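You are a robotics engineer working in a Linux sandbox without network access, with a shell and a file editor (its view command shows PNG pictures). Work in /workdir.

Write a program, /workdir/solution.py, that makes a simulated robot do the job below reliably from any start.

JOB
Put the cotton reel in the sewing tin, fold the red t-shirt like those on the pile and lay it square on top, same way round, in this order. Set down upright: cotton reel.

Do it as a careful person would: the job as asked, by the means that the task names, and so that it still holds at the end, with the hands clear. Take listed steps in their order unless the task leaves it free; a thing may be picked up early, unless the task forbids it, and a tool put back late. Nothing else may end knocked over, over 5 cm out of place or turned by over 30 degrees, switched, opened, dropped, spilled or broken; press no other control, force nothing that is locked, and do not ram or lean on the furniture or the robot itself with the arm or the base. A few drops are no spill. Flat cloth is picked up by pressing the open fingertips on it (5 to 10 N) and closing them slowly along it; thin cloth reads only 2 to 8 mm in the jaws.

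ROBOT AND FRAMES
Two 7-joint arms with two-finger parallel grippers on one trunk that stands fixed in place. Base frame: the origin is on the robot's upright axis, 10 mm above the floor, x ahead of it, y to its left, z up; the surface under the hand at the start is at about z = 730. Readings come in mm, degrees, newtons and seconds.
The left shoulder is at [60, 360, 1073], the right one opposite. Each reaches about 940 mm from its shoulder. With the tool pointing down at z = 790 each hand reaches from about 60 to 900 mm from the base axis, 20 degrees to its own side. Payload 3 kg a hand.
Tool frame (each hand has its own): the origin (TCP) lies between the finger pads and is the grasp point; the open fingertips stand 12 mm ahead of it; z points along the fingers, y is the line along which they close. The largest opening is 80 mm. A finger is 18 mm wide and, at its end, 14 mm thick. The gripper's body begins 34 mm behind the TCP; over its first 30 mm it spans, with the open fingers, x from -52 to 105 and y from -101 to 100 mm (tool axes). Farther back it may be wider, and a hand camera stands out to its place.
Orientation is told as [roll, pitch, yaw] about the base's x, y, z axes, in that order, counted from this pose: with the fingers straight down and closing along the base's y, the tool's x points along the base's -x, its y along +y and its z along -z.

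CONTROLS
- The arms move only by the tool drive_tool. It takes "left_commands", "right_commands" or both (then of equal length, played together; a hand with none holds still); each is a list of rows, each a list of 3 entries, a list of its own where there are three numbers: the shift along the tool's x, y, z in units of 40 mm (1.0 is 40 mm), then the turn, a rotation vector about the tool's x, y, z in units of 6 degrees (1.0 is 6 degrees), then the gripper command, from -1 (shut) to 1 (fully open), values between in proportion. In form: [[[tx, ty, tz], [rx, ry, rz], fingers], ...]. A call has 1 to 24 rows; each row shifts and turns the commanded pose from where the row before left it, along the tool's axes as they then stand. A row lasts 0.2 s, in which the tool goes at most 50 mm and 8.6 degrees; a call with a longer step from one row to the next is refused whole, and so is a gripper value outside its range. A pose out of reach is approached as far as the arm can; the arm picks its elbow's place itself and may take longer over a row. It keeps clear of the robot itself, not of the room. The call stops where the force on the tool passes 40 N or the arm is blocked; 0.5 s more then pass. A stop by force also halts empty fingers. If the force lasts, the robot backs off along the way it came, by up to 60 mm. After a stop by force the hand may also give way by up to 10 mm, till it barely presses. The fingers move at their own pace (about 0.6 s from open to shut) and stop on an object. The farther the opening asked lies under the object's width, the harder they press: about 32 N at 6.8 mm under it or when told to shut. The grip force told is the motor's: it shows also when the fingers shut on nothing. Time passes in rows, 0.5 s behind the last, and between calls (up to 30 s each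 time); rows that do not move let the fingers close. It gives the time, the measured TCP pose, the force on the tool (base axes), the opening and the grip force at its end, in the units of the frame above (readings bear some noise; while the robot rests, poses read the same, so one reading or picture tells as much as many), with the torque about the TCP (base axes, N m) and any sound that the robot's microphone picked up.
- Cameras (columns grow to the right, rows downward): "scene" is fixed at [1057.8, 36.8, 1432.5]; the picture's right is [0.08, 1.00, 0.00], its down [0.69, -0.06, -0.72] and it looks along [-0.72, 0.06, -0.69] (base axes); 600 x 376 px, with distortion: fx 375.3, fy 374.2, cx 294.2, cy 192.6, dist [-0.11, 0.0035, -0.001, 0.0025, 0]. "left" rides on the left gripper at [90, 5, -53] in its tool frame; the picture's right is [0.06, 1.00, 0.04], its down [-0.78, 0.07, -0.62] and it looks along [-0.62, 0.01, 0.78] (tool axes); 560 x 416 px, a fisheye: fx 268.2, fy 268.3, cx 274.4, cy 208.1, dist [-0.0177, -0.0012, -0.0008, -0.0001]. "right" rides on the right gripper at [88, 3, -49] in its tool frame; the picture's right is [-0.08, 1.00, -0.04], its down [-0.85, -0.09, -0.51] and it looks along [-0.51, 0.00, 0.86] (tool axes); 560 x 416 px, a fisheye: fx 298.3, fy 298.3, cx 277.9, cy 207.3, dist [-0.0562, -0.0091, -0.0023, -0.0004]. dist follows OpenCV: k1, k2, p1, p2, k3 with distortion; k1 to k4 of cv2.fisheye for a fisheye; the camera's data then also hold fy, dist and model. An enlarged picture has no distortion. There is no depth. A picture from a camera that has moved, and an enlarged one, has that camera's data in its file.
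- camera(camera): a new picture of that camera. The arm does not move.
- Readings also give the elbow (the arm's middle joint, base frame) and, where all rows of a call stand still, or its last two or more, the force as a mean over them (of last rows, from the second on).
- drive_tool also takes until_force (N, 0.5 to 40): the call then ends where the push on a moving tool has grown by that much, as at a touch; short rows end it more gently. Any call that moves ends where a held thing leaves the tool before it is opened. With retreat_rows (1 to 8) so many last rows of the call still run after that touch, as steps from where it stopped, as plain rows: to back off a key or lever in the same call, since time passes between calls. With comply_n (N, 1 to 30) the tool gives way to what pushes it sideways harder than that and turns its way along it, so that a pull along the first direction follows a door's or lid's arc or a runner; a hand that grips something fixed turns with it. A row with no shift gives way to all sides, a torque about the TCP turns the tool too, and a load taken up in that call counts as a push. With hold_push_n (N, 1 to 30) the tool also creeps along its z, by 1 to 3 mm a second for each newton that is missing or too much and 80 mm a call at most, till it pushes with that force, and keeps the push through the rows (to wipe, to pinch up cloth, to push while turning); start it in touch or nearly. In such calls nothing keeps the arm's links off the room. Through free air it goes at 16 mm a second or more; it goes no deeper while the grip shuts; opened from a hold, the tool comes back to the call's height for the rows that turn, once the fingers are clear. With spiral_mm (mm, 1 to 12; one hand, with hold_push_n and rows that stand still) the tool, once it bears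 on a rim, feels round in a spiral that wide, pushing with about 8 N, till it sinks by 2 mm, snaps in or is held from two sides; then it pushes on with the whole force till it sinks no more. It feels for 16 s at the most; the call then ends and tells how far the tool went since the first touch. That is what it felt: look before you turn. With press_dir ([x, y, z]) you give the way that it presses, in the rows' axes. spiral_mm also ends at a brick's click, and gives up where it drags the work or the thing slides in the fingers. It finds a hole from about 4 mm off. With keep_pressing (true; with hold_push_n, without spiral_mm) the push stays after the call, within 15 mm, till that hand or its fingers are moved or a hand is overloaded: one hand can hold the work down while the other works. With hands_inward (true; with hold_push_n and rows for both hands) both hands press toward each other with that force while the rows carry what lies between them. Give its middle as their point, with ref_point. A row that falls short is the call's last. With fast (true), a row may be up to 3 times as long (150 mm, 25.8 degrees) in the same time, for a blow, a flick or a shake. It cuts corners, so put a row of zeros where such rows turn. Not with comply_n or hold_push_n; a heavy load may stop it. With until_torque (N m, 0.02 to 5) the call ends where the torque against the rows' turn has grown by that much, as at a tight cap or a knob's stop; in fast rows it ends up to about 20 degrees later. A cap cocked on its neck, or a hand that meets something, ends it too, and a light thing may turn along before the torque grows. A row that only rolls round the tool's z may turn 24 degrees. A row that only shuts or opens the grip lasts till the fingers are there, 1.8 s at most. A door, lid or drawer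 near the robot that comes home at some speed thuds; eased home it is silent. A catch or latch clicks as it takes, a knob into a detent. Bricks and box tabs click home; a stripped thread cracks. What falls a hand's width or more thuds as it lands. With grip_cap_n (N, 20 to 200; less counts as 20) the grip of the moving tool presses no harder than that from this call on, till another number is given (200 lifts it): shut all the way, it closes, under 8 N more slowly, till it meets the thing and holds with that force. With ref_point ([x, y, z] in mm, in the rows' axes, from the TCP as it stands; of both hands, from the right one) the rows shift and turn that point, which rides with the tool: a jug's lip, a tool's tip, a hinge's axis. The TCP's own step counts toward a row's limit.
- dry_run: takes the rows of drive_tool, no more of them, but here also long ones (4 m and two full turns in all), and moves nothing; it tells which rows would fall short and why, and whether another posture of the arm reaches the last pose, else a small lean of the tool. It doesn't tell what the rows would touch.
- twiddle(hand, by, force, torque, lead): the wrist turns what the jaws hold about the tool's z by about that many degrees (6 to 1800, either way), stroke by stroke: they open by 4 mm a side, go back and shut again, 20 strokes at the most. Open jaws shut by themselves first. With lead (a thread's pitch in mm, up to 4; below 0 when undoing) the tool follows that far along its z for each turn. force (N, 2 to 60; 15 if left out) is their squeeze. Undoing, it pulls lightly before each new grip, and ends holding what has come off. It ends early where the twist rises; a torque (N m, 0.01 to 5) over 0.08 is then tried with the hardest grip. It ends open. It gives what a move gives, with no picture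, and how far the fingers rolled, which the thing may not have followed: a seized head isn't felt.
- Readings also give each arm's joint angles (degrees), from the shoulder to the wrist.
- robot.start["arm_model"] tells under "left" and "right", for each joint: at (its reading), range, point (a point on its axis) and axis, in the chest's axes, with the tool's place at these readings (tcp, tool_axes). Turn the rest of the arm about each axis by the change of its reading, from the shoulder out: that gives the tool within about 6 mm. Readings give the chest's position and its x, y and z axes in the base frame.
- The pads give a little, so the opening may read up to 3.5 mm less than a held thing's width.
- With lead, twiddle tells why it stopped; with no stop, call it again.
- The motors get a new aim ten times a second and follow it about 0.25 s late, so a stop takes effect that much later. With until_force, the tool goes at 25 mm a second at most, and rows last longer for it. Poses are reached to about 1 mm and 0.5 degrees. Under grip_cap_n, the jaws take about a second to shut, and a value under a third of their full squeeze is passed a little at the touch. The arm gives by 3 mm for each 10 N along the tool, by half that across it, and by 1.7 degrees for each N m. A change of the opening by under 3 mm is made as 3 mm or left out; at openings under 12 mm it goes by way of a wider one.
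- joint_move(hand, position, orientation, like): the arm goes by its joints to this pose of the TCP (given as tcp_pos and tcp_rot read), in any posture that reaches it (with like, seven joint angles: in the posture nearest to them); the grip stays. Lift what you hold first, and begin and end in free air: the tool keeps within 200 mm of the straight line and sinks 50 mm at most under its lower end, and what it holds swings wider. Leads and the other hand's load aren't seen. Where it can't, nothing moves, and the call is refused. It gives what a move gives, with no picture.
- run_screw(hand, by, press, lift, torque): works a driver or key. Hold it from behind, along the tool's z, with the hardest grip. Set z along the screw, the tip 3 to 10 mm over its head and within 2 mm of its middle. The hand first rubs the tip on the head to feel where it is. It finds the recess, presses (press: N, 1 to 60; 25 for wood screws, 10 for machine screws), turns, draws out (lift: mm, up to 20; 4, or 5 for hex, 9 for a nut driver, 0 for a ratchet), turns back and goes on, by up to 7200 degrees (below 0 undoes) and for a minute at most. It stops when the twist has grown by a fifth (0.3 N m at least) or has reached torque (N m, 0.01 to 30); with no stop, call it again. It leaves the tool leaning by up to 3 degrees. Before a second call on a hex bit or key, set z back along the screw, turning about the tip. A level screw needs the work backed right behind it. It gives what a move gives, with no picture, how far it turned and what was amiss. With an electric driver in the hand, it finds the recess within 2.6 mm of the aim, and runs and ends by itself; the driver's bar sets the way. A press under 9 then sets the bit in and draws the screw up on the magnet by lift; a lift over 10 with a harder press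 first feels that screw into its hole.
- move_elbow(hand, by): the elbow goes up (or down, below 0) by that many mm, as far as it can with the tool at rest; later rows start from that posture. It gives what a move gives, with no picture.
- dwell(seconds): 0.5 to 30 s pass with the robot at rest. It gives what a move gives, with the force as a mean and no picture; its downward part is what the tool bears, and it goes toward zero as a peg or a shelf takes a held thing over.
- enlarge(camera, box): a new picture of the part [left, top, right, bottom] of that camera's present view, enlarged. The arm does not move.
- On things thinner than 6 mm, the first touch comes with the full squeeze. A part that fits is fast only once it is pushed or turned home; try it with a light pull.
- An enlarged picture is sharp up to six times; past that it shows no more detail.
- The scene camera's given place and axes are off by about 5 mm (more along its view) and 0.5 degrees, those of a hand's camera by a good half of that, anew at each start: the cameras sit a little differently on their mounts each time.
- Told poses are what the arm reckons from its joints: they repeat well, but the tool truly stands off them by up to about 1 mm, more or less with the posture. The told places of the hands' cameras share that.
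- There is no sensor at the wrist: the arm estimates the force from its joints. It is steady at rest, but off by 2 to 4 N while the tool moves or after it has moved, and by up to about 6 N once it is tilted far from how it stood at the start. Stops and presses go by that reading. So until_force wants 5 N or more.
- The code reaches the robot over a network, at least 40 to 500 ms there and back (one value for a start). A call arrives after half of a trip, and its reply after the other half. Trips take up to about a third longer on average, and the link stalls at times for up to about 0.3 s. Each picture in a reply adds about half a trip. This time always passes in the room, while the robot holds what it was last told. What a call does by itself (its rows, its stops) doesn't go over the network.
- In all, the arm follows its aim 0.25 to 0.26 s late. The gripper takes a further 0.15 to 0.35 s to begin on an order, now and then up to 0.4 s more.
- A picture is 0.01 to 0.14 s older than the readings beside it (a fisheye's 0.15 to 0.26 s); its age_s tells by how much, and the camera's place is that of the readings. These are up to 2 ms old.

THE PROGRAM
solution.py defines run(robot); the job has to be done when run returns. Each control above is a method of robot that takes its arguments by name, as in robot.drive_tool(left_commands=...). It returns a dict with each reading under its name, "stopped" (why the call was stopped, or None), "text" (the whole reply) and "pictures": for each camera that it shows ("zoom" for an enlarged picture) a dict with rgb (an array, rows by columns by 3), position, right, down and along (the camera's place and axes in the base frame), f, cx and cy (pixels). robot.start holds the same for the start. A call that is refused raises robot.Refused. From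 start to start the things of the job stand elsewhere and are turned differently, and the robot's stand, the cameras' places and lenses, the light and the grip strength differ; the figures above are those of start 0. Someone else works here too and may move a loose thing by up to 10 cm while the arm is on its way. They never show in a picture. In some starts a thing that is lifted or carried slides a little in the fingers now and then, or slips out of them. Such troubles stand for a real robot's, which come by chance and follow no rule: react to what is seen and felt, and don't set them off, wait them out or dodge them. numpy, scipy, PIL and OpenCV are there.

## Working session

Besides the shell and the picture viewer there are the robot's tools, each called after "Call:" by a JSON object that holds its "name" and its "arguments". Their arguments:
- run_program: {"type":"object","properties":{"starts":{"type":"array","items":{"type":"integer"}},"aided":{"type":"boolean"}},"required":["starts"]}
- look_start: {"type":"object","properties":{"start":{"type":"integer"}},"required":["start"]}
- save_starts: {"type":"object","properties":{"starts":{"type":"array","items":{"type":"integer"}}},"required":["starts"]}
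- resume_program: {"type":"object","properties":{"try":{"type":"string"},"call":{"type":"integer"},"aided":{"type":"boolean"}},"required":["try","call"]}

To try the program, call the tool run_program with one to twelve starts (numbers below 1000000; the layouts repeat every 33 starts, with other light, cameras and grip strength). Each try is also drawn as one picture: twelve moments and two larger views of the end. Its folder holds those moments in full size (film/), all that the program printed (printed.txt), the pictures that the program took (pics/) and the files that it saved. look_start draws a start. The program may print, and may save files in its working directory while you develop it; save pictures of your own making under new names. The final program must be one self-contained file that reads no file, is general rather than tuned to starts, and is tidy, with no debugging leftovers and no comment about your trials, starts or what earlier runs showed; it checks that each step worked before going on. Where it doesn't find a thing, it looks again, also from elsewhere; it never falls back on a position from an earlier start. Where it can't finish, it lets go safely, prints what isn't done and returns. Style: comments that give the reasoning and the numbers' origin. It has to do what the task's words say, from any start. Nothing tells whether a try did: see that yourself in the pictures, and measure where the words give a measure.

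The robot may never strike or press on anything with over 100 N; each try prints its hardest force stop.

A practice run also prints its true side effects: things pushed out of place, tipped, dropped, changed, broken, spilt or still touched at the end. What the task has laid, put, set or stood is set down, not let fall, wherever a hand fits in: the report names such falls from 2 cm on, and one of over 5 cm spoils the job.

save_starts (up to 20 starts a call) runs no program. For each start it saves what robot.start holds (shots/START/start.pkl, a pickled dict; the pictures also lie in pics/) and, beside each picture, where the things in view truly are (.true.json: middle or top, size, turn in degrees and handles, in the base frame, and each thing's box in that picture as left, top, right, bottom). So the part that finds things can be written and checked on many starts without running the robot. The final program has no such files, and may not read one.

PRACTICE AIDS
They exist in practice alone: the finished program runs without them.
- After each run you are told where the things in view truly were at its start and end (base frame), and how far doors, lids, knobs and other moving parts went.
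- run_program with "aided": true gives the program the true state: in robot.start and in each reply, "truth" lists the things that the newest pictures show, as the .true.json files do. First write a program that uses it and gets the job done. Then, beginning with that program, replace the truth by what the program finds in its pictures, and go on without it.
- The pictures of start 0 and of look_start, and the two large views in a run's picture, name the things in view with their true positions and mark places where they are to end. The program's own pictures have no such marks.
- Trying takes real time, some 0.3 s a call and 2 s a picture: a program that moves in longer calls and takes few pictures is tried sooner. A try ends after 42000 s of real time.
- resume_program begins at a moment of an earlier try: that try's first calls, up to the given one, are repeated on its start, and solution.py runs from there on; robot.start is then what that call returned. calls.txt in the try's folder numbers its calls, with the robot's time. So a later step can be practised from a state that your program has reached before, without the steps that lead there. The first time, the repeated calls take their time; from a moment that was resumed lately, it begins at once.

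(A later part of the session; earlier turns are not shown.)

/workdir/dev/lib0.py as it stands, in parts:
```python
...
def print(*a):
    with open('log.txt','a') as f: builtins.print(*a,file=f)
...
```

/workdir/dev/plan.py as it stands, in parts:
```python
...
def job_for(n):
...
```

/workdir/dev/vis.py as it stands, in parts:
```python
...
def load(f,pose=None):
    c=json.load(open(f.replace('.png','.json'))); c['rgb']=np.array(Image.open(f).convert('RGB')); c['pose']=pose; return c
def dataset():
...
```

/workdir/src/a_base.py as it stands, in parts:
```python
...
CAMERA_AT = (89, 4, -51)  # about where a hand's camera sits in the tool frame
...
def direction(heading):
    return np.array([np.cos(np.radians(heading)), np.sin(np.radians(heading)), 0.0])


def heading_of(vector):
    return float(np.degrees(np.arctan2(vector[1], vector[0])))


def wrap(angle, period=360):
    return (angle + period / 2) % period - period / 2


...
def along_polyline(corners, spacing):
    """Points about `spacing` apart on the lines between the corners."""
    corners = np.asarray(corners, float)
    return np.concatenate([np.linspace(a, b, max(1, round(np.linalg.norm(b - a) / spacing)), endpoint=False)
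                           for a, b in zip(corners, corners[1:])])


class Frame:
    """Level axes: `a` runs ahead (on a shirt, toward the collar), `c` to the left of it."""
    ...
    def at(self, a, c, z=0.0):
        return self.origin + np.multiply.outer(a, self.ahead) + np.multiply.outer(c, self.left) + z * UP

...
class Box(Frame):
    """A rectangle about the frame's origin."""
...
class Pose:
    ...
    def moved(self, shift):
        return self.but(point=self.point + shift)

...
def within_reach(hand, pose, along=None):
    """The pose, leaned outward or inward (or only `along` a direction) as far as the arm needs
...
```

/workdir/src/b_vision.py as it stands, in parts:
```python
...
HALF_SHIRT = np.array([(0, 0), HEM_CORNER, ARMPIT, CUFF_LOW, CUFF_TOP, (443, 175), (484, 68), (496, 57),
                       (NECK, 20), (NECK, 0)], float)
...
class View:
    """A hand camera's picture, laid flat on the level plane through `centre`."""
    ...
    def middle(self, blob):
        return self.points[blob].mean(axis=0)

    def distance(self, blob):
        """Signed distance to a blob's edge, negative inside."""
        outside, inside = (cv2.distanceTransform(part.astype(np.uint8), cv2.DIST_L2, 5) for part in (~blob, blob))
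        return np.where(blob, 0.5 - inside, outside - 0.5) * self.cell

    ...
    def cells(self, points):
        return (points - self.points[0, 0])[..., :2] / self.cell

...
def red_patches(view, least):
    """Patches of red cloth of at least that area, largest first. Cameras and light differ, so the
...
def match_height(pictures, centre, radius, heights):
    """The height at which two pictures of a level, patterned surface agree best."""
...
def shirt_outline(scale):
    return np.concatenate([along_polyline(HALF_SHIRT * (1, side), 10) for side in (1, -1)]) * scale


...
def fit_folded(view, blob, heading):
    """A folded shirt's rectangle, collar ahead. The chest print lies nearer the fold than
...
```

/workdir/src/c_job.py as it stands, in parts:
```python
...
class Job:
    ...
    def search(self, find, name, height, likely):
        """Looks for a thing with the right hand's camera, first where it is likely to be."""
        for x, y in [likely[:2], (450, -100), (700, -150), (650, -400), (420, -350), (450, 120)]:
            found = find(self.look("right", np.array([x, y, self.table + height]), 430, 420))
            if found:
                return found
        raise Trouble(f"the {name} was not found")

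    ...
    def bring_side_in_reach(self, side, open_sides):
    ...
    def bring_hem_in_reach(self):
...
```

```bash
cd /workdir && cat > /tmp/v.py <<'E'
exec(open('/workdir/dev/vis.py').read())
bad=0;N=0
for name,pic,T in dataset():
    s=T.get('red t-shirt'); p=T.get('folded red t-shirt')
    if s and name[-1] in 'lL':
        v=View(pic,np.array(s['centre'],float),450,2); b=red_patches(v,15000); N+=1
        o=np.array(s['own_corners'],float); n=np.array(s['neck'],float)
        h=heading_of(o[1]-o[0])-90 if abs(np.linalg.norm(o[1]-o[0])-364)<12 else heading_of(o[2]-o[3])-90
        F=Frame(n-486*direction(h),h); ol=np.concatenate([along_polyline(HALF_SHIRT,10),along_polyline(HALF_SHIRT*(1,-1),10)[::-1]])
        m=(cv2.fillPoly(np.zeros(v.seen.shape,'uint8'),[v.cells(F.at(*ol.T))[:,::-1].round().astype('int32')],1)>0)&v.seen
        iou=(b[0]&m).sum()/(b[0]|m).sum() if b else 0
        if iou<.93: print(name,'iou %.2f'%iou)
    if p and name[-2:]=='SR':
        v=View(pic,np.array(p['centre'],float),420,2); out=None
        for b in red_patches(v,25000):
            if np.linalg.norm(v.middle(b)-p['centre'])<60:
                f=fit_folded(v,b,170); out='%.0fx%.0f %.1f'%(f.length,f.width,wrap(f.heading-p['yaw']-90)); g=v.green[v.distance(b)<-12]; out+=' %.2f'%(np.percentile(g,97)-np.median(g))
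        print(name,out,end=' | ')
print(N)
# close looks and stereo
import re
exec(open('/workdir/src/c_job.py').read())
def pose_of(c,hand):
    M={'left':([.06,1,.04],[-.78,.07,-.62],[-.62,.01,.78]),'right':([-.08,1,-.04],[-.85,-.09,-.51],[-.51,0,.86])}[hand]
    A=Rotation.from_matrix(np.array([c['right'],c['down'],c['along']]).T@np.array(M)).as_matrix()
    class Q: pass
    q=Q(); q.point=np.array(c['position'])-A@CAMERA_AT; q.axes=lambda:A; q.opening=50; return q
for d in sorted(glob.glob('/workdir/runs/02[78]_start*')):
    m=re.search(r'take_stock (\S+) \S+ pile \[(.*?)\]',open(d+'/log.txt').read())
    if not m: continue
    tb=float(m.group(1)); o=np.array(m.group(2).split(),float); fs=sorted(glob.glob(d+'/pics/*right.png'))
    ps=[load(f) for f in fs[2:4]]
    for c in ps: c['pose']=pose_of(c,'right')
    t=time.time(); print('%.0f'%(match_height(ps,o-[15,0,0],80,tb+np.arange(10.,130))-tb),end=' ')
print(time.time()-t)
E
python3 /tmp/v.py; cat > dev/feas.py <<'E'
exec(open('/workdir/dev/plan.py').read().split("if __name__")[0])
for n in range(33):
    j=job_for(n); j.near_edge=j.shirt.at(*shirt_outline(1).T)[:,0].min(); out=[n,j.shirt.origin[:2].round(),round(j.shirt.heading)]; state=[1,-1]
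    def pts(sides):
        o=shirt_outline(1); w=90+15*o[:,0]/480
        o[:,1]=np.clip(o[:,1],-999 if -1 in sides else -w,999 if 1 in sides else w); o=np.concatenate([o*(1,k) for k in np.linspace(0,1,60)]); return j.shirt.at(*o.T)
    j.see_shirt=lambda s:pts(s)
    def sl(p,s):
        out.append('%d,%d'%tuple(s[:2])+'/%d'%max(np.linalg.norm(within_reach(h,q.moved(s)).lean) for h,q in p.items())); j.shirt=Frame(j.shirt.origin+s,j.shirt.heading)
    j.slide_shirt=sl; j.see_strip=lambda:(Box(j.shirt.at(242,0),j.shirt.heading,484,196),pts([]))
    try:
        j.bring_side_in_reach(-1,[-1,1]); out.append('|'); j.bring_side_in_reach(1,[1]); out.append('|'); j.bring_hem_in_reach()
    except Trouble as e: out.append(str(e))
    print(*out)
E
python3 dev/feas.py
```

```text
11l iou 0.93
17l iou 0.93
21l iou 0.90
24l iou 0.91
11SR 228x203 -1.1 1.37 | 12SR 230x211 -1.0 1.41 | 17SL iou 0.92
17SR 231x206 -1.3 1.34 | 18SR 210x206 0.3 1.29 | 21SL iou 0.90
21SR 229x204 -1.0 1.34 | 22SR 228x204 -1.2 1.24 | 24SL iou 0.91
24SR 225x201 -1.2 1.27 | 33SR 229x204 -1.5 1.30 | 38SR 230x205 -0.6 1.17 | 4SR 229x205 -1.6 1.27 | 50
53 58 63 55 64 50 54 50 59 62 54 57 54 51 47 51 55 62 53 0.375455379486084
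0 [387. 247.] 1 0,50/0 | 0,-150/0 |
1 [318. 217.] 5 | 0,-110/0 |
2 [318. 176.] 15 | 0,-150/0 | 0,20/0
3 [430. 332.] -10 -9,20/0 | -30,-220/0 | 0,70/0
4 [288. 181.] 12 0,40/0 | 0,-190/0 | 30,50/0
5 [398. 237.] 8 | 0,-150/0 | 0,40/0
6 [353. 313.] 3 | 0,-190/0 | 10,60/0
7 [423. 216.] -5 | 0,-90/0 |
8 [331. 209.] 0 | 0,-60/0 |
9 [328. 220.] 13 | 0,-180/0 | 0,30/0
10 [453. 233.] -11 0,80/0 | -30,-200/1 |
11 [379. 200.] -7 0,20/0 | 0,-80/0 |
12 [363.  49.] 3 -19,90/0 | |
13 [258. 300.] 16 | 79,-180/0 | 60,100/0
14 [445. 270.] 7 -9,40/0 | 0,-220/0 | 0,70/0
15 [337. 149.] -4 0,20/0 | |
16 [276. 347.] 8 | 39,-190/0 | 60,60/0
17 [390. 212.] -8 | -10,-70/0 |
18 [253. 311.] 4 0,30/0 | 59,-190/0 | 60,20/0
19 [448. 299.] -2 0,20/0 | -10,-200/2 | 0,50/0
20 [267. 237.] 10 10,100/0 | 49,-210/0 | 40,30/0
21 [345. 232.] -3 | 0,-70/0 |
22 [314. 119.] 2 0,70/0 | | 29,-50/0
23 [357. 139.] -1 -9,50/0 | 0,-30/0 |
24 [298. 211.] 14 | 0,-180/0 | 50,80/0
25 [355. 163.] 4 | |
26 [452. 290.] -11 0,20/0 | -40,-190/0 | 0,40/0
27 [362. 233.] 18 | 0,-230/0 | 0,90/0
28 [358. 242.] -5 | 0,-90/0 |
29 [406. 197.] -8 -9,80/0 | -10,-140/0 |
30 [338. 252.] -2 0,40/0 | 0,-130/0 |
31 [319. 207.] 12 0,30/0 | 0,-190/0 | 20,60/0
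32 [335. 137.] -1 0,80/0 | 0,-60/0 |
```

```bash
cd /workdir && ls && ls dev src && wc -l src/* && cat src/a_base.py
```

```text
__pycache__
dev
pics
runs
shots
solution.py
src
start0
dev:
c_job_v2.py
c_job_v3.py
e1.py
e10.py
e11.py
e12.py
e13.py
e2.py
e3.py
e4.py
e5.py
e6.py
e7.py
e8.py
e9.py
ed.py
ends.sh
f1.py
feas.py
last.sh
lib0.py
logs.sh
m_air.py
m_all.py
m_gap.py
m_k1.py
m_k2.py
m_k3.py
mk.sh
mk2.sh
mkair.sh
mont.py
off.py
ortho.py
plan.py
starts.py
vis.py
wrap.py

src:
a_base.py
b_vision.py
c_job.py
  297 src/a_base.py
  221 src/b_vision.py
  600 src/c_job.py
 1118 total
"""Put the cotton reel in the sewing tin, then fold the t-shirt and lay it on the pile.

The shirt lies face down with its hem toward the robot. Both hands fold its two sides in
and its hem up to the neck. The packet is turned half round on the table, lifted by the
corners of its crease and draped onto the pile, which turns it over: chest up, collar
away from the robot. Where a grip is out of reach or too near the tin or the pile, the
cloth is first slid along the table under the fingertips.

Lengths are in mm, angles in degrees, forces in N, all in the base frame.
"""
import re
from dataclasses import dataclass, field, replace

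import cv2
import numpy as np
from scipy import ndimage
from scipy.optimize import least_squares
from scipy.spatial.transform import Rotation

SIDE = {"left": 1, "right": -1}
UP = np.array([0.0, 0.0, 1.0])

# From the robot's description.
TABLE_GUESS = 740       # the work top, give or take 10; it is then found by touch
TIP = 12                # fingertips ahead of the TCP
WIDE = 80               # largest opening
CAMERA_AT = (89, 4, -51)  # about where a hand's camera sits in the tool frame
PRESS = 7               # middle of the 5 to 10 N that pinching cloth takes
EMPTY = 1.2             # cloth reads 2 to 8 in the jaws
MAX_ROWS = 24


class Trouble(Exception):
    """A step could not be done."""


class Slipped(Trouble):
    """What a hand held has left it."""


# ---------------------------------------------------------------- geometry

def direction(heading):
    return np.array([np.cos(np.radians(heading)), np.sin(np.radians(heading)), 0.0])


def heading_of(vector):
    return float(np.degrees(np.arctan2(vector[1], vector[0])))


def wrap(angle, period=360):
    return (angle + period / 2) % period - period / 2


def at_height(point, z):
    return np.array([point[0], point[1], z], float)


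def circle(middle, radius):
    return middle + radius * np.array([direction(angle) for angle in range(0, 360, 12)])


def along_polyline(corners, spacing):
    """Points about `spacing` apart on the lines between the corners."""
    corners = np.asarray(corners, float)
    return np.concatenate([np.linspace(a, b, max(1, round(np.linalg.norm(b - a) / spacing)), endpoint=False)
                           for a, b in zip(corners, corners[1:])])


class Frame:
    """Level axes: `a` runs ahead (on a shirt, toward the collar), `c` to the left of it."""

    def __init__(self, origin, heading):
        self.origin, self.heading = np.asarray(origin, float), heading
        self.ahead, self.left = direction(heading), direction(heading + 90)

    def at(self, a, c, z=0.0):
        return self.origin + np.multiply.outer(a, self.ahead) + np.multiply.outer(c, self.left) + z * UP

    def local(self, points):
        offset = points - self.origin
        return offset @ self.ahead, offset @ self.left


class Box(Frame):
    """A rectangle about the frame's origin."""

    def __init__(self, origin, heading, length, width):
        super().__init__(origin, heading)
        self.length, self.width = length, width

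    def rim(self):
        corners = np.array([(1, 1), (1, -1), (-1, -1), (-1, 1), (1, 1)]) * (self.length / 2, self.width / 2)
        return self.at(*along_polyline(corners, 15).T)


@dataclass(frozen=True)
class Pose:
    """A hand: turned by `yaw` while pointing down, then tipped so that the fingers point
    toward the level vector `lean` by as many degrees as that is long."""
    point: np.ndarray
    yaw: float
    opening: float = WIDE
    lean: np.ndarray = field(default_factory=lambda: np.zeros(3))

    def axes(self):
        turn = Rotation.from_rotvec(np.cross(self.lean, UP), degrees=True) \
            * Rotation.from_euler("z", self.yaw, degrees=True)
        return turn.as_matrix() @ np.diag([-1.0, 1.0, -1.0])

    def but(self, **changes):
        return replace(self, **changes)

    def moved(self, shift):
        return self.but(point=self.point + shift)

    def toward(self, other, share):
        return Pose(*(mine + share * (theirs - mine) for mine, theirs in zip(vars(self).values(),
                                                                             vars(other).values())))


def shoulder(hand):
    return np.array([60.0, 360.0 * SIDE[hand], 1073.0])


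def stretch(hand, pose, shift=0.0):
    """Distance from shoulder to wrist. In the arm model the wrist lies 207 behind the
    TCP and 88 off the tool's axis; the elbow's range lets it be 200 to 710 away."""
    axis = pose.axes()[:, 2]
    offset = pose.point + shift - 207 * axis - shoulder(hand)
    return np.hypot(np.linalg.norm(np.cross(offset, axis), axis=-1) - 88, offset @ axis)


LONGEST, SHORTEST = 700, 235    # the elbow's range, less a margin


def wrist_bend(hand, pose):
    """Angle between the forearm and the plumb line, elbow up. In the arm model the elbow is
    327 from the shoulder and 393 from the wrist, and 12 degrees off the forearm's axis."""
    reach = stretch(hand, pose)
    rise = (pose.point - 207 * pose.axes()[:, 2] - shoulder(hand))[2]
    at_wrist = np.arccos((393 ** 2 + reach ** 2 - 327 ** 2) / (2 * 393 * reach))
    return 78 + np.degrees(np.arcsin(np.clip(rise / reach, -1, 1)) - at_wrist)


def within_reach(hand, pose, along=None):
    """The pose, leaned outward or inward (or only `along` a direction) as far as the arm needs
    to get there. The wrist is kept bent: once straight, it may flip over and meet its stops."""
    outward = direction(heading_of(pose.point - shoulder(hand)))
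    step = 1.5 * (outward if along is None else along)
    for _ in range(30):
        reach = stretch(hand, pose)
        if reach > LONGEST:
            pose = pose.but(lean=pose.lean + step)
        elif reach < SHORTEST or wrist_bend(hand, pose) - pose.lean @ outward < 8:
            pose = pose.but(lean=pose.lean - step)
        else:
            break
    return pose


def viewing_pose(point, height, yaw):
    """Puts the hand's camera `height` over the point. With 23 degrees of lean, the part
    of the picture that the fingers leave free (about 60 degrees) is centred on it."""
    pose = Pose(point + height * UP, yaw, lean=-23 * direction(yaw))
    return pose.moved(-pose.axes() @ CAMERA_AT)


# ---------------------------------------------------------------- motion

class Hands:
    """Moves the hands through poses, and keeps the latest readings."""

    def __init__(self, robot):
        self.robot, self.reading = robot, robot.start
        self.pose = {hand: self._measured(hand, self.width(hand)) for hand in SIDE}
        self.mark()

    def width(self, hand):
        return self.reading[hand + "_gripper_width"]

    def squeeze(self, hand):
        return self.reading[hand + "_grasp_force"]

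    def holds(self, hand):
        return self.pose[hand].opening == 0 and self.width(hand) > EMPTY

    def _measured(self, hand, opening):
        point = np.array(self.reading[hand + "_tcp_pos"], float)
        turn = Rotation.from_euler("xyz", self.reading[hand + "_tcp_rot"], degrees=True)
        fingers = turn.apply(-UP)
        lean = np.degrees(np.arccos(min(1.0, -fingers[2]))) * direction(heading_of(fingers))
        yaw = (Rotation.from_rotvec(np.cross(UP, lean), degrees=True) * turn).as_rotvec(degrees=True)[2]
        # Count the yaw from the middle of the last joint's range, so that no turn passes its stop.
        middle = heading_of(point - shoulder(hand)) - 45 * SIDE[hand]
        return Pose(point, middle + wrap(yaw - middle), opening, lean)

    def picture(self, hand):
        self.reading = self.robot.dwell(seconds=0.5)    # the arm lags, and so does the picture
        picture = self.robot.camera(camera=hand)["pictures"][hand]
        return dict(picture, hand=hand, pose=self._measured(hand, self.width(hand)))

    def _rows(self, hand, path):
        rows, last = [], self._measured(hand, 0)
        for pose in path:
            axes = last.axes()
            turn = Rotation.from_matrix(axes.T @ pose.axes()).as_rotvec(degrees=True)
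            rows.append([((pose.point - last.point) @ axes / 40).tolist(), (turn / 6).tolist(),
                         float(np.clip(2 * pose.opening / WIDE - 1, -1, 1))])
            last = pose
        return rows

    def play(self, paths, carrying=False, insist=True, **options):
        """One row for each pose. Returns whether `until_force` ended it at a touch."""
        while any(paths.values()):
            part = {hand: path[:MAX_ROWS] for hand, path in paths.items()}
            commands = {hand + "_commands": self._rows(hand, path) for hand, path in part.items()}
            self.reading = self.robot.drive_tool(**commands, **options)
            stopped = self.reading["stopped"] or ""
            row = re.search(r"row (\d+)", stopped)
            done = int(row.group(1)) if row else MAX_ROWS
            aims = {hand: path[:done][-1] for hand, path in part.items()}
            self.pose.update({hand: self._measured(hand, aim.opening) for hand, aim in aims.items()})
            short = "out of reach" in self.reading["text"] and any(
                np.linalg.norm(self.pose[hand].point - aim.point) > 6 for hand, aim in aims.items())
            for hand, path in part.items():
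                self.trail[hand] += path[:done]
            # Cloth that only shifts between the fingers is also told as having left them.
            lost = "left the tool" in stopped
            if carrying and not all(self.holds(hand) for hand in part):
                raise Slipped("it slipped out of the fingers")
            if "as much as was asked" in stopped:
                return True
            if stopped and not lost:
                raise Trouble("the arm was " + stopped)
            if short and not insist:
                raise Trouble("a pose was out of reach")
            if short or lost:
                self.move({hand: [aim] for hand, aim in aims.items()}, carrying=carrying, insist=False, **options)
            paths = {hand: path[done:] for hand, path in paths.items()}
        return False

    def move(self, routes, step=42, turn=7.5, **options):
        """Both hands pass their lists of poses together, `step` mm a row at most."""
        last, paths = dict(self.pose), {hand: [] for hand in routes}
        for poses in zip(*routes.values()):
            aims = dict(zip(routes, poses))
            count = int(np.ceil(max(
                max(1, np.linalg.norm(aim.point - last[hand].point) / step,
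                    np.hypot(1.1 * (aim.yaw - last[hand].yaw), 1.1 * np.linalg.norm(aim.lean - last[hand].lean)) / turn)
                for hand, aim in aims.items())))
            for hand, aim in aims.items():
                paths[hand] += [last[hand].toward(aim, (row + 1) / count).but(opening=aim.opening)
                                for row in range(count)]
            last = aims
        return self.play(paths, **options)

    def go(self, hand, *poses, **options):
        return self.move({hand: poses}, **options)

    def shift(self, hands, *shifts, **options):
        self.move({hand: [within_reach(hand, self.pose[hand].moved(shift)) for shift in shifts] for hand in hands},
                  **options)

    def mark(self):
        self.trail = {hand: [pose] for hand, pose in self.pose.items()}

    def retrace(self):
        """Both hands go back the way they came since the mark."""
        self.move({hand: trail[::-1] for hand, trail in self.trail.items()})

    def untwist(self, hand):
        """The elbow drifts sideways as the hand goes to and fro; this brings it back up."""
        joints = self.reading[hand + "_joint angles"]
        if max(abs(joints[2]), abs(joints[4])) > 20:
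            heading = heading_of(self.pose[hand].point - shoulder(hand)) * -SIDE[hand]
            self.reading = self.robot.joint_move(
                hand=hand, position=self.reading[hand + "_tcp_pos"], orientation=self.reading[hand + "_tcp_rot"],
                like=[heading, 20, 0, 125, 0, 35, heading + self.pose[hand].yaw * SIDE[hand]])

    def grip(self, hands, opening):
        """A call of one row that stands still lasts till the fingers are there."""
        self.play({hand: [self._measured(hand, opening)] for hand in hands})

    def feel(self, hand, pose, depth):
        """Height of the surface under a pose. The force estimate can feign a touch, so two must agree."""
        self.go(hand, pose.moved(50 * UP), pose)
        heights = [np.inf]
        while len(heights) < 7 and self.go(hand, pose.moved(-depth * UP), step=2.5, until_force=5):
            heights.append(self.pose[hand].point[2] - TIP)
            if abs(heights[-1] - heights[-2]) < 1.5:
                self.go(hand, pose.moved(50 * UP))
                return heights[-1]
            self.shift([hand], 10 * UP)
        raise Trouble("no surface where one was expected")
```

```bash
cd /workdir && cat src/b_vision.py
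```

```text
# ---------------------------------------------------------------- vision

# Left half of the outline of the spread shirt (a, c), measured in pictures from above:
# hem, armpit, the sleeve's two corners, shoulder line, neck. Its scale is fitted.
HEM_CORNER, ARMPIT, CUFF_LOW, CUFF_TOP = (0, 181), (292, 183), (279, 219), (383, 277)
NECK = 484
HALF_SHIRT = np.array([(0, 0), HEM_CORNER, ARMPIT, CUFF_LOW, CUFF_TOP, (443, 175), (484, 68), (496, 57),
                       (NECK, 20), (NECK, 0)], float)


def project(picture, points):
    """Pixels of points in a hand camera's (fisheye) picture, and the angle off its axis."""
    offset = points - np.asarray(picture["position"])
    x, y, z = (offset @ np.asarray(picture[axis]) for axis in ("right", "down", "along"))
    off_axis = np.hypot(x, y) + 1e-9
    angle = np.arctan2(off_axis, z)
    gain = angle * np.polyval([*picture["dist"][::-1], 1], angle ** 2) / off_axis
    return picture["cx"] + picture["f"] * gain * x, picture["cy"] + picture["fy"] * gain * y, angle


class View:
    """A hand camera's picture, laid flat on the level plane through `centre`."""

    def __init__(self, picture, centre, radius, cell=2.0):
        self.picture, self.cell = picture, cell
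        self.eye = np.asarray(picture["position"], float)
        steps = np.arange(-radius, radius, cell)
        self.points = Frame(centre, 0).at(*np.meshgrid(steps, steps, indexing="ij"))
        column, row, angle = project(picture, self.points)
        rgb = cv2.GaussianBlur(np.asarray(picture["rgb"], np.float32), (0, 0), 0.7)
        rgb = cv2.remap(rgb, column.astype(np.float32), row.astype(np.float32), cv2.INTER_LINEAR)
        self.seen = (rgb.max(axis=2) > 14) & (angle < 1.15) & ~self._behind_fingers()
        # Ratios of the channels hardly change with shade; the 4 calms the grain in the dark.
        self.red, self.green, self.blue = np.log(rgb + 4).transpose(2, 0, 1)
        self.warmth = self.red - self.blue
        # Wood also has more red than green, but unlike the cloth it is yellowish too.
        self.redness = self.red - self.green - (self.green - self.blue) / 2

    def _behind_fingers(self):
        pose = self.picture["pose"]
        eye, rays = (self.eye - pose.point) @ pose.axes(), (self.points - self.eye) @ pose.axes()
        reach = (eye[0] - 10) / np.maximum(-rays[..., 0], 1e-6)     # to the fingers' near faces
        across = np.abs(eye[1] + reach * rays[..., 1]) - pose.opening / 2
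        depth = eye[2] + reach * rays[..., 2]
        return (depth < -28) | ((depth < TIP + 3) & (across > -8) & (across < 50) & (reach < 1))

    def blobs(self, mask, least, most=np.inf):
        """Connected parts of a mask, holes filled, with areas (mm2) in a range; largest first."""
        mask = cv2.morphologyEx((mask & self.seen).astype(np.uint8), cv2.MORPH_OPEN, np.ones((3, 3), np.uint8))
        outlines, _ = cv2.findContours(mask, cv2.RETR_EXTERNAL, cv2.CHAIN_APPROX_SIMPLE)
        return [cv2.fillPoly(np.zeros_like(mask), [outline], 1) > 0
                for outline in sorted(outlines, key=cv2.contourArea, reverse=True)
                if least <= cv2.contourArea(outline) * self.cell ** 2 <= most]

    def area(self, blob):
        return blob.sum() * self.cell ** 2

    def middle(self, blob):
        return self.points[blob].mean(axis=0)

    def distance(self, blob):
        """Signed distance to a blob's edge, negative inside."""
        outside, inside = (cv2.distanceTransform(part.astype(np.uint8), cv2.DIST_L2, 5) for part in (~blob, blob))
        return np.where(blob, 0.5 - inside, outside - 0.5) * self.cell

    def around(self, blob, near, far):
        distance = self.distance(blob)
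        return (distance > near) & (distance < far) & self.seen

    def cells(self, points):
        return (points - self.points[0, 0])[..., :2] / self.cell

    def sample(self, image, points):
        return ndimage.map_coordinates(image, self.cells(points).T, order=1, mode="nearest", output=float)

    def covered_by(self, points):
        """The cells that a convex body, given by points on it, hides from the camera."""
        rays = points - self.eye
        flat = self.eye + rays * (self.points[0, 0, 2] - self.eye[2]) / np.minimum(rays[:, 2:], -10)
        hull = cv2.convexHull(self.cells(flat)[:, ::-1].round().astype(np.int32))
        return cv2.fillConvexPoly(np.zeros(self.seen.shape, np.uint8), hull, 1) > 0


def red_patches(view, least):
    """Patches of red cloth of at least that area, largest first. Cameras and light differ, so the
    level is set between the cloth and the wood round it, nearer the wood as sheen pales the cloth."""
    warm = view.redness[view.seen & (view.warmth > 0.3) & (view.red > 3.7)]
    if warm.size < 500:
        return []
    wood, cloth = np.percentile(warm, [15, 95])
    for _ in range(3):
        blobs = view.blobs(view.redness > wood + 0.42 * (cloth - wood), least)
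        if not blobs:
            return []
        cloth, wood = np.median(view.redness[blobs[0]]), np.median(view.redness[view.around(blobs[0], 8, 40)])
    return blobs if cloth - wood > 0.15 else []


def match_height(pictures, centre, radius, heights):
    """The height at which two pictures of a level, patterned surface agree best."""
    def agreement(z):
        first, second = (View(picture, at_height(centre, z), radius) for picture in pictures)
        both = first.seen & second.seen
        return np.corrcoef(first.green[both], second.green[both])[0, 1]

    return max(heights, key=agreement)


def shirt_outline(scale):
    return np.concatenate([along_polyline(HALF_SHIRT * (1, side), 10) for side in (1, -1)]) * scale


def fit_outline(view, blob, outline, guess, free_scale=False):
    """Lays an outline on a blob's edge, heedless of parts that are missing or turned over.
    Returns its frame, its scale and the share of it that lies within 6 mm of the edge."""
    distance = view.distance(blob)

    def frame(values):
        return Frame(at_height(values, guess.origin[2]), values[2])

    def misses(values):
        return view.sample(distance, frame(values).at(*(outline * (values[3] if free_scale else 1)).T))

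    values = [*guess.origin[:2], guess.heading, 1.0]
    for tolerance in (15, 3):
        values = least_squares(misses, values, loss="cauchy", f_scale=tolerance, x_scale=[1, 1, 0.2, 0.003],
                               bounds=([-np.inf] * 3 + [0.85], [np.inf] * 3 + [1.15]), max_nfev=25).x
    return frame(values), values[3], np.mean(np.abs(misses(values)) < 6)


def fit_box(view, blob, heading):
    """The rectangle that follows a blob's edge, with the axis nearest to `heading` ahead."""
    points = view.points[blob]
    edge = view.points[blob & ~ndimage.binary_erosion(blob)]
    angle = cv2.minAreaRect(edge[:, :2].astype(np.float32))[2]
    guess = Frame(points.mean(axis=0), heading + wrap(angle - heading, 90))

    def box(values):
        return Box(at_height(values, guess.origin[2]), *values[2:])

    def misses(values):
        a, c = box(values).local(edge)
        return np.maximum(np.abs(a) - values[3] / 2, np.abs(c) - values[4] / 2) + view.cell / 2

    size = [np.std(side) * 12 ** 0.5 for side in guess.local(points)]
    return box(least_squares(misses, [*guess.origin[:2], guess.heading, *size], loss="soft_l1", f_scale=2).x)


def fit_folded(view, blob, heading):
    """A folded shirt's rectangle, collar ahead. The chest print lies nearer the fold than
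    the collar; `heading` decides only where no print shows."""
    printed = (view.distance(blob) < -12) & (view.green > np.median(view.green[blob]) + 0.7) & view.seen
    if view.area(printed) > 300:
        offset = view.middle(blob) - view.middle(printed)
        if np.linalg.norm(offset) > 15:
            heading = heading_of(offset)
    return fit_box(view, blob, heading)


def find_edge(points, guess, out):
    """How far toward `out` from a guess the cloth ends, over a finger's width."""
    a, c = Frame(guess, heading_of(out)).local(points)
    band = a[(np.abs(c) < 10) & (np.abs(a) < 90)]
    if len(band) < 20:
        raise Trouble("the t-shirt's edge is not where it should be")
    return np.percentile(band, 99)


def find_corner(points, guess, out, aside):
    """Where the cloth's edges facing `out` and `aside` meet near a guess. They are
    taken 24 from the corner, which may itself be round."""
    for first, second in [(out, aside), (aside, out)] * 3:
        guess = guess + first * find_edge(points, guess - 24 * second, first)
    return guess


@dataclass
class Disc:
    middle: np.ndarray
    diameter: float
    roundness: float
    blob: np.ndarray


def find_discs(view, mask, smallest, largest):
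    """Round patches of a mask that stand on the table: what lies round them is coloured,
    unlike the grey floor and the white robot. Their hulls bridge glare and holes."""
    discs = []
    for part in view.blobs(mask, 0.25 * smallest ** 2, largest ** 2):
        centre, radius = cv2.minEnclosingCircle(view.points[part][:, :2].astype(np.float32))
        diameter = 2 * radius + view.cell / 2
        if not smallest < diameter < largest:
            continue
        blob = view.covered_by(view.points[part])
        roundness = view.area(blob) / (np.pi * diameter ** 2 / 4)
        ring = view.around(blob, 5, 25)
        if roundness > 0.7 and ring.any() and np.mean(np.abs(view.warmth[ring]) > 0.3) > 0.5:
            discs.append(Disc(at_height(centre, view.points[0, 0, 2]), diameter, roundness, blob))
    return discs


def find_tin(view):
    """The tin is the one blue, round thing, a hand's span across. Glare pales its floor,
    so paler levels are tried too."""
    discs = [disc for level in (-0.3, -0.05, 0.2) for disc in find_discs(view, view.warmth < level, 85, 175)
             if np.percentile(view.warmth[disc.blob], 25) < -0.45]
    return max(discs, key=lambda disc: disc.roundness, default=None)


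def find_flange(view):
    """The reel's cream top. Wood and cloth hold little blue, so it stands out most in that
    channel; several levels are tried, and the roundest, best set-off disc is taken."""
    def merit(disc):
        contrast = np.median(view.blue[disc.blob]) - np.percentile(view.blue[view.around(disc.blob, 5, 25)], 80)
        return min(contrast, 0.6) * disc.roundness

    pale = (view.red - view.green < 0.25) & (view.warmth > -0.25)
    discs = [disc for level in (4.5, 4.7, 4.9, 5.1) for disc in find_discs(view, pale & (view.blue > level), 23, 46)]
    return max((disc for disc in discs if merit(disc) > 0.25), key=merit, default=None)
```

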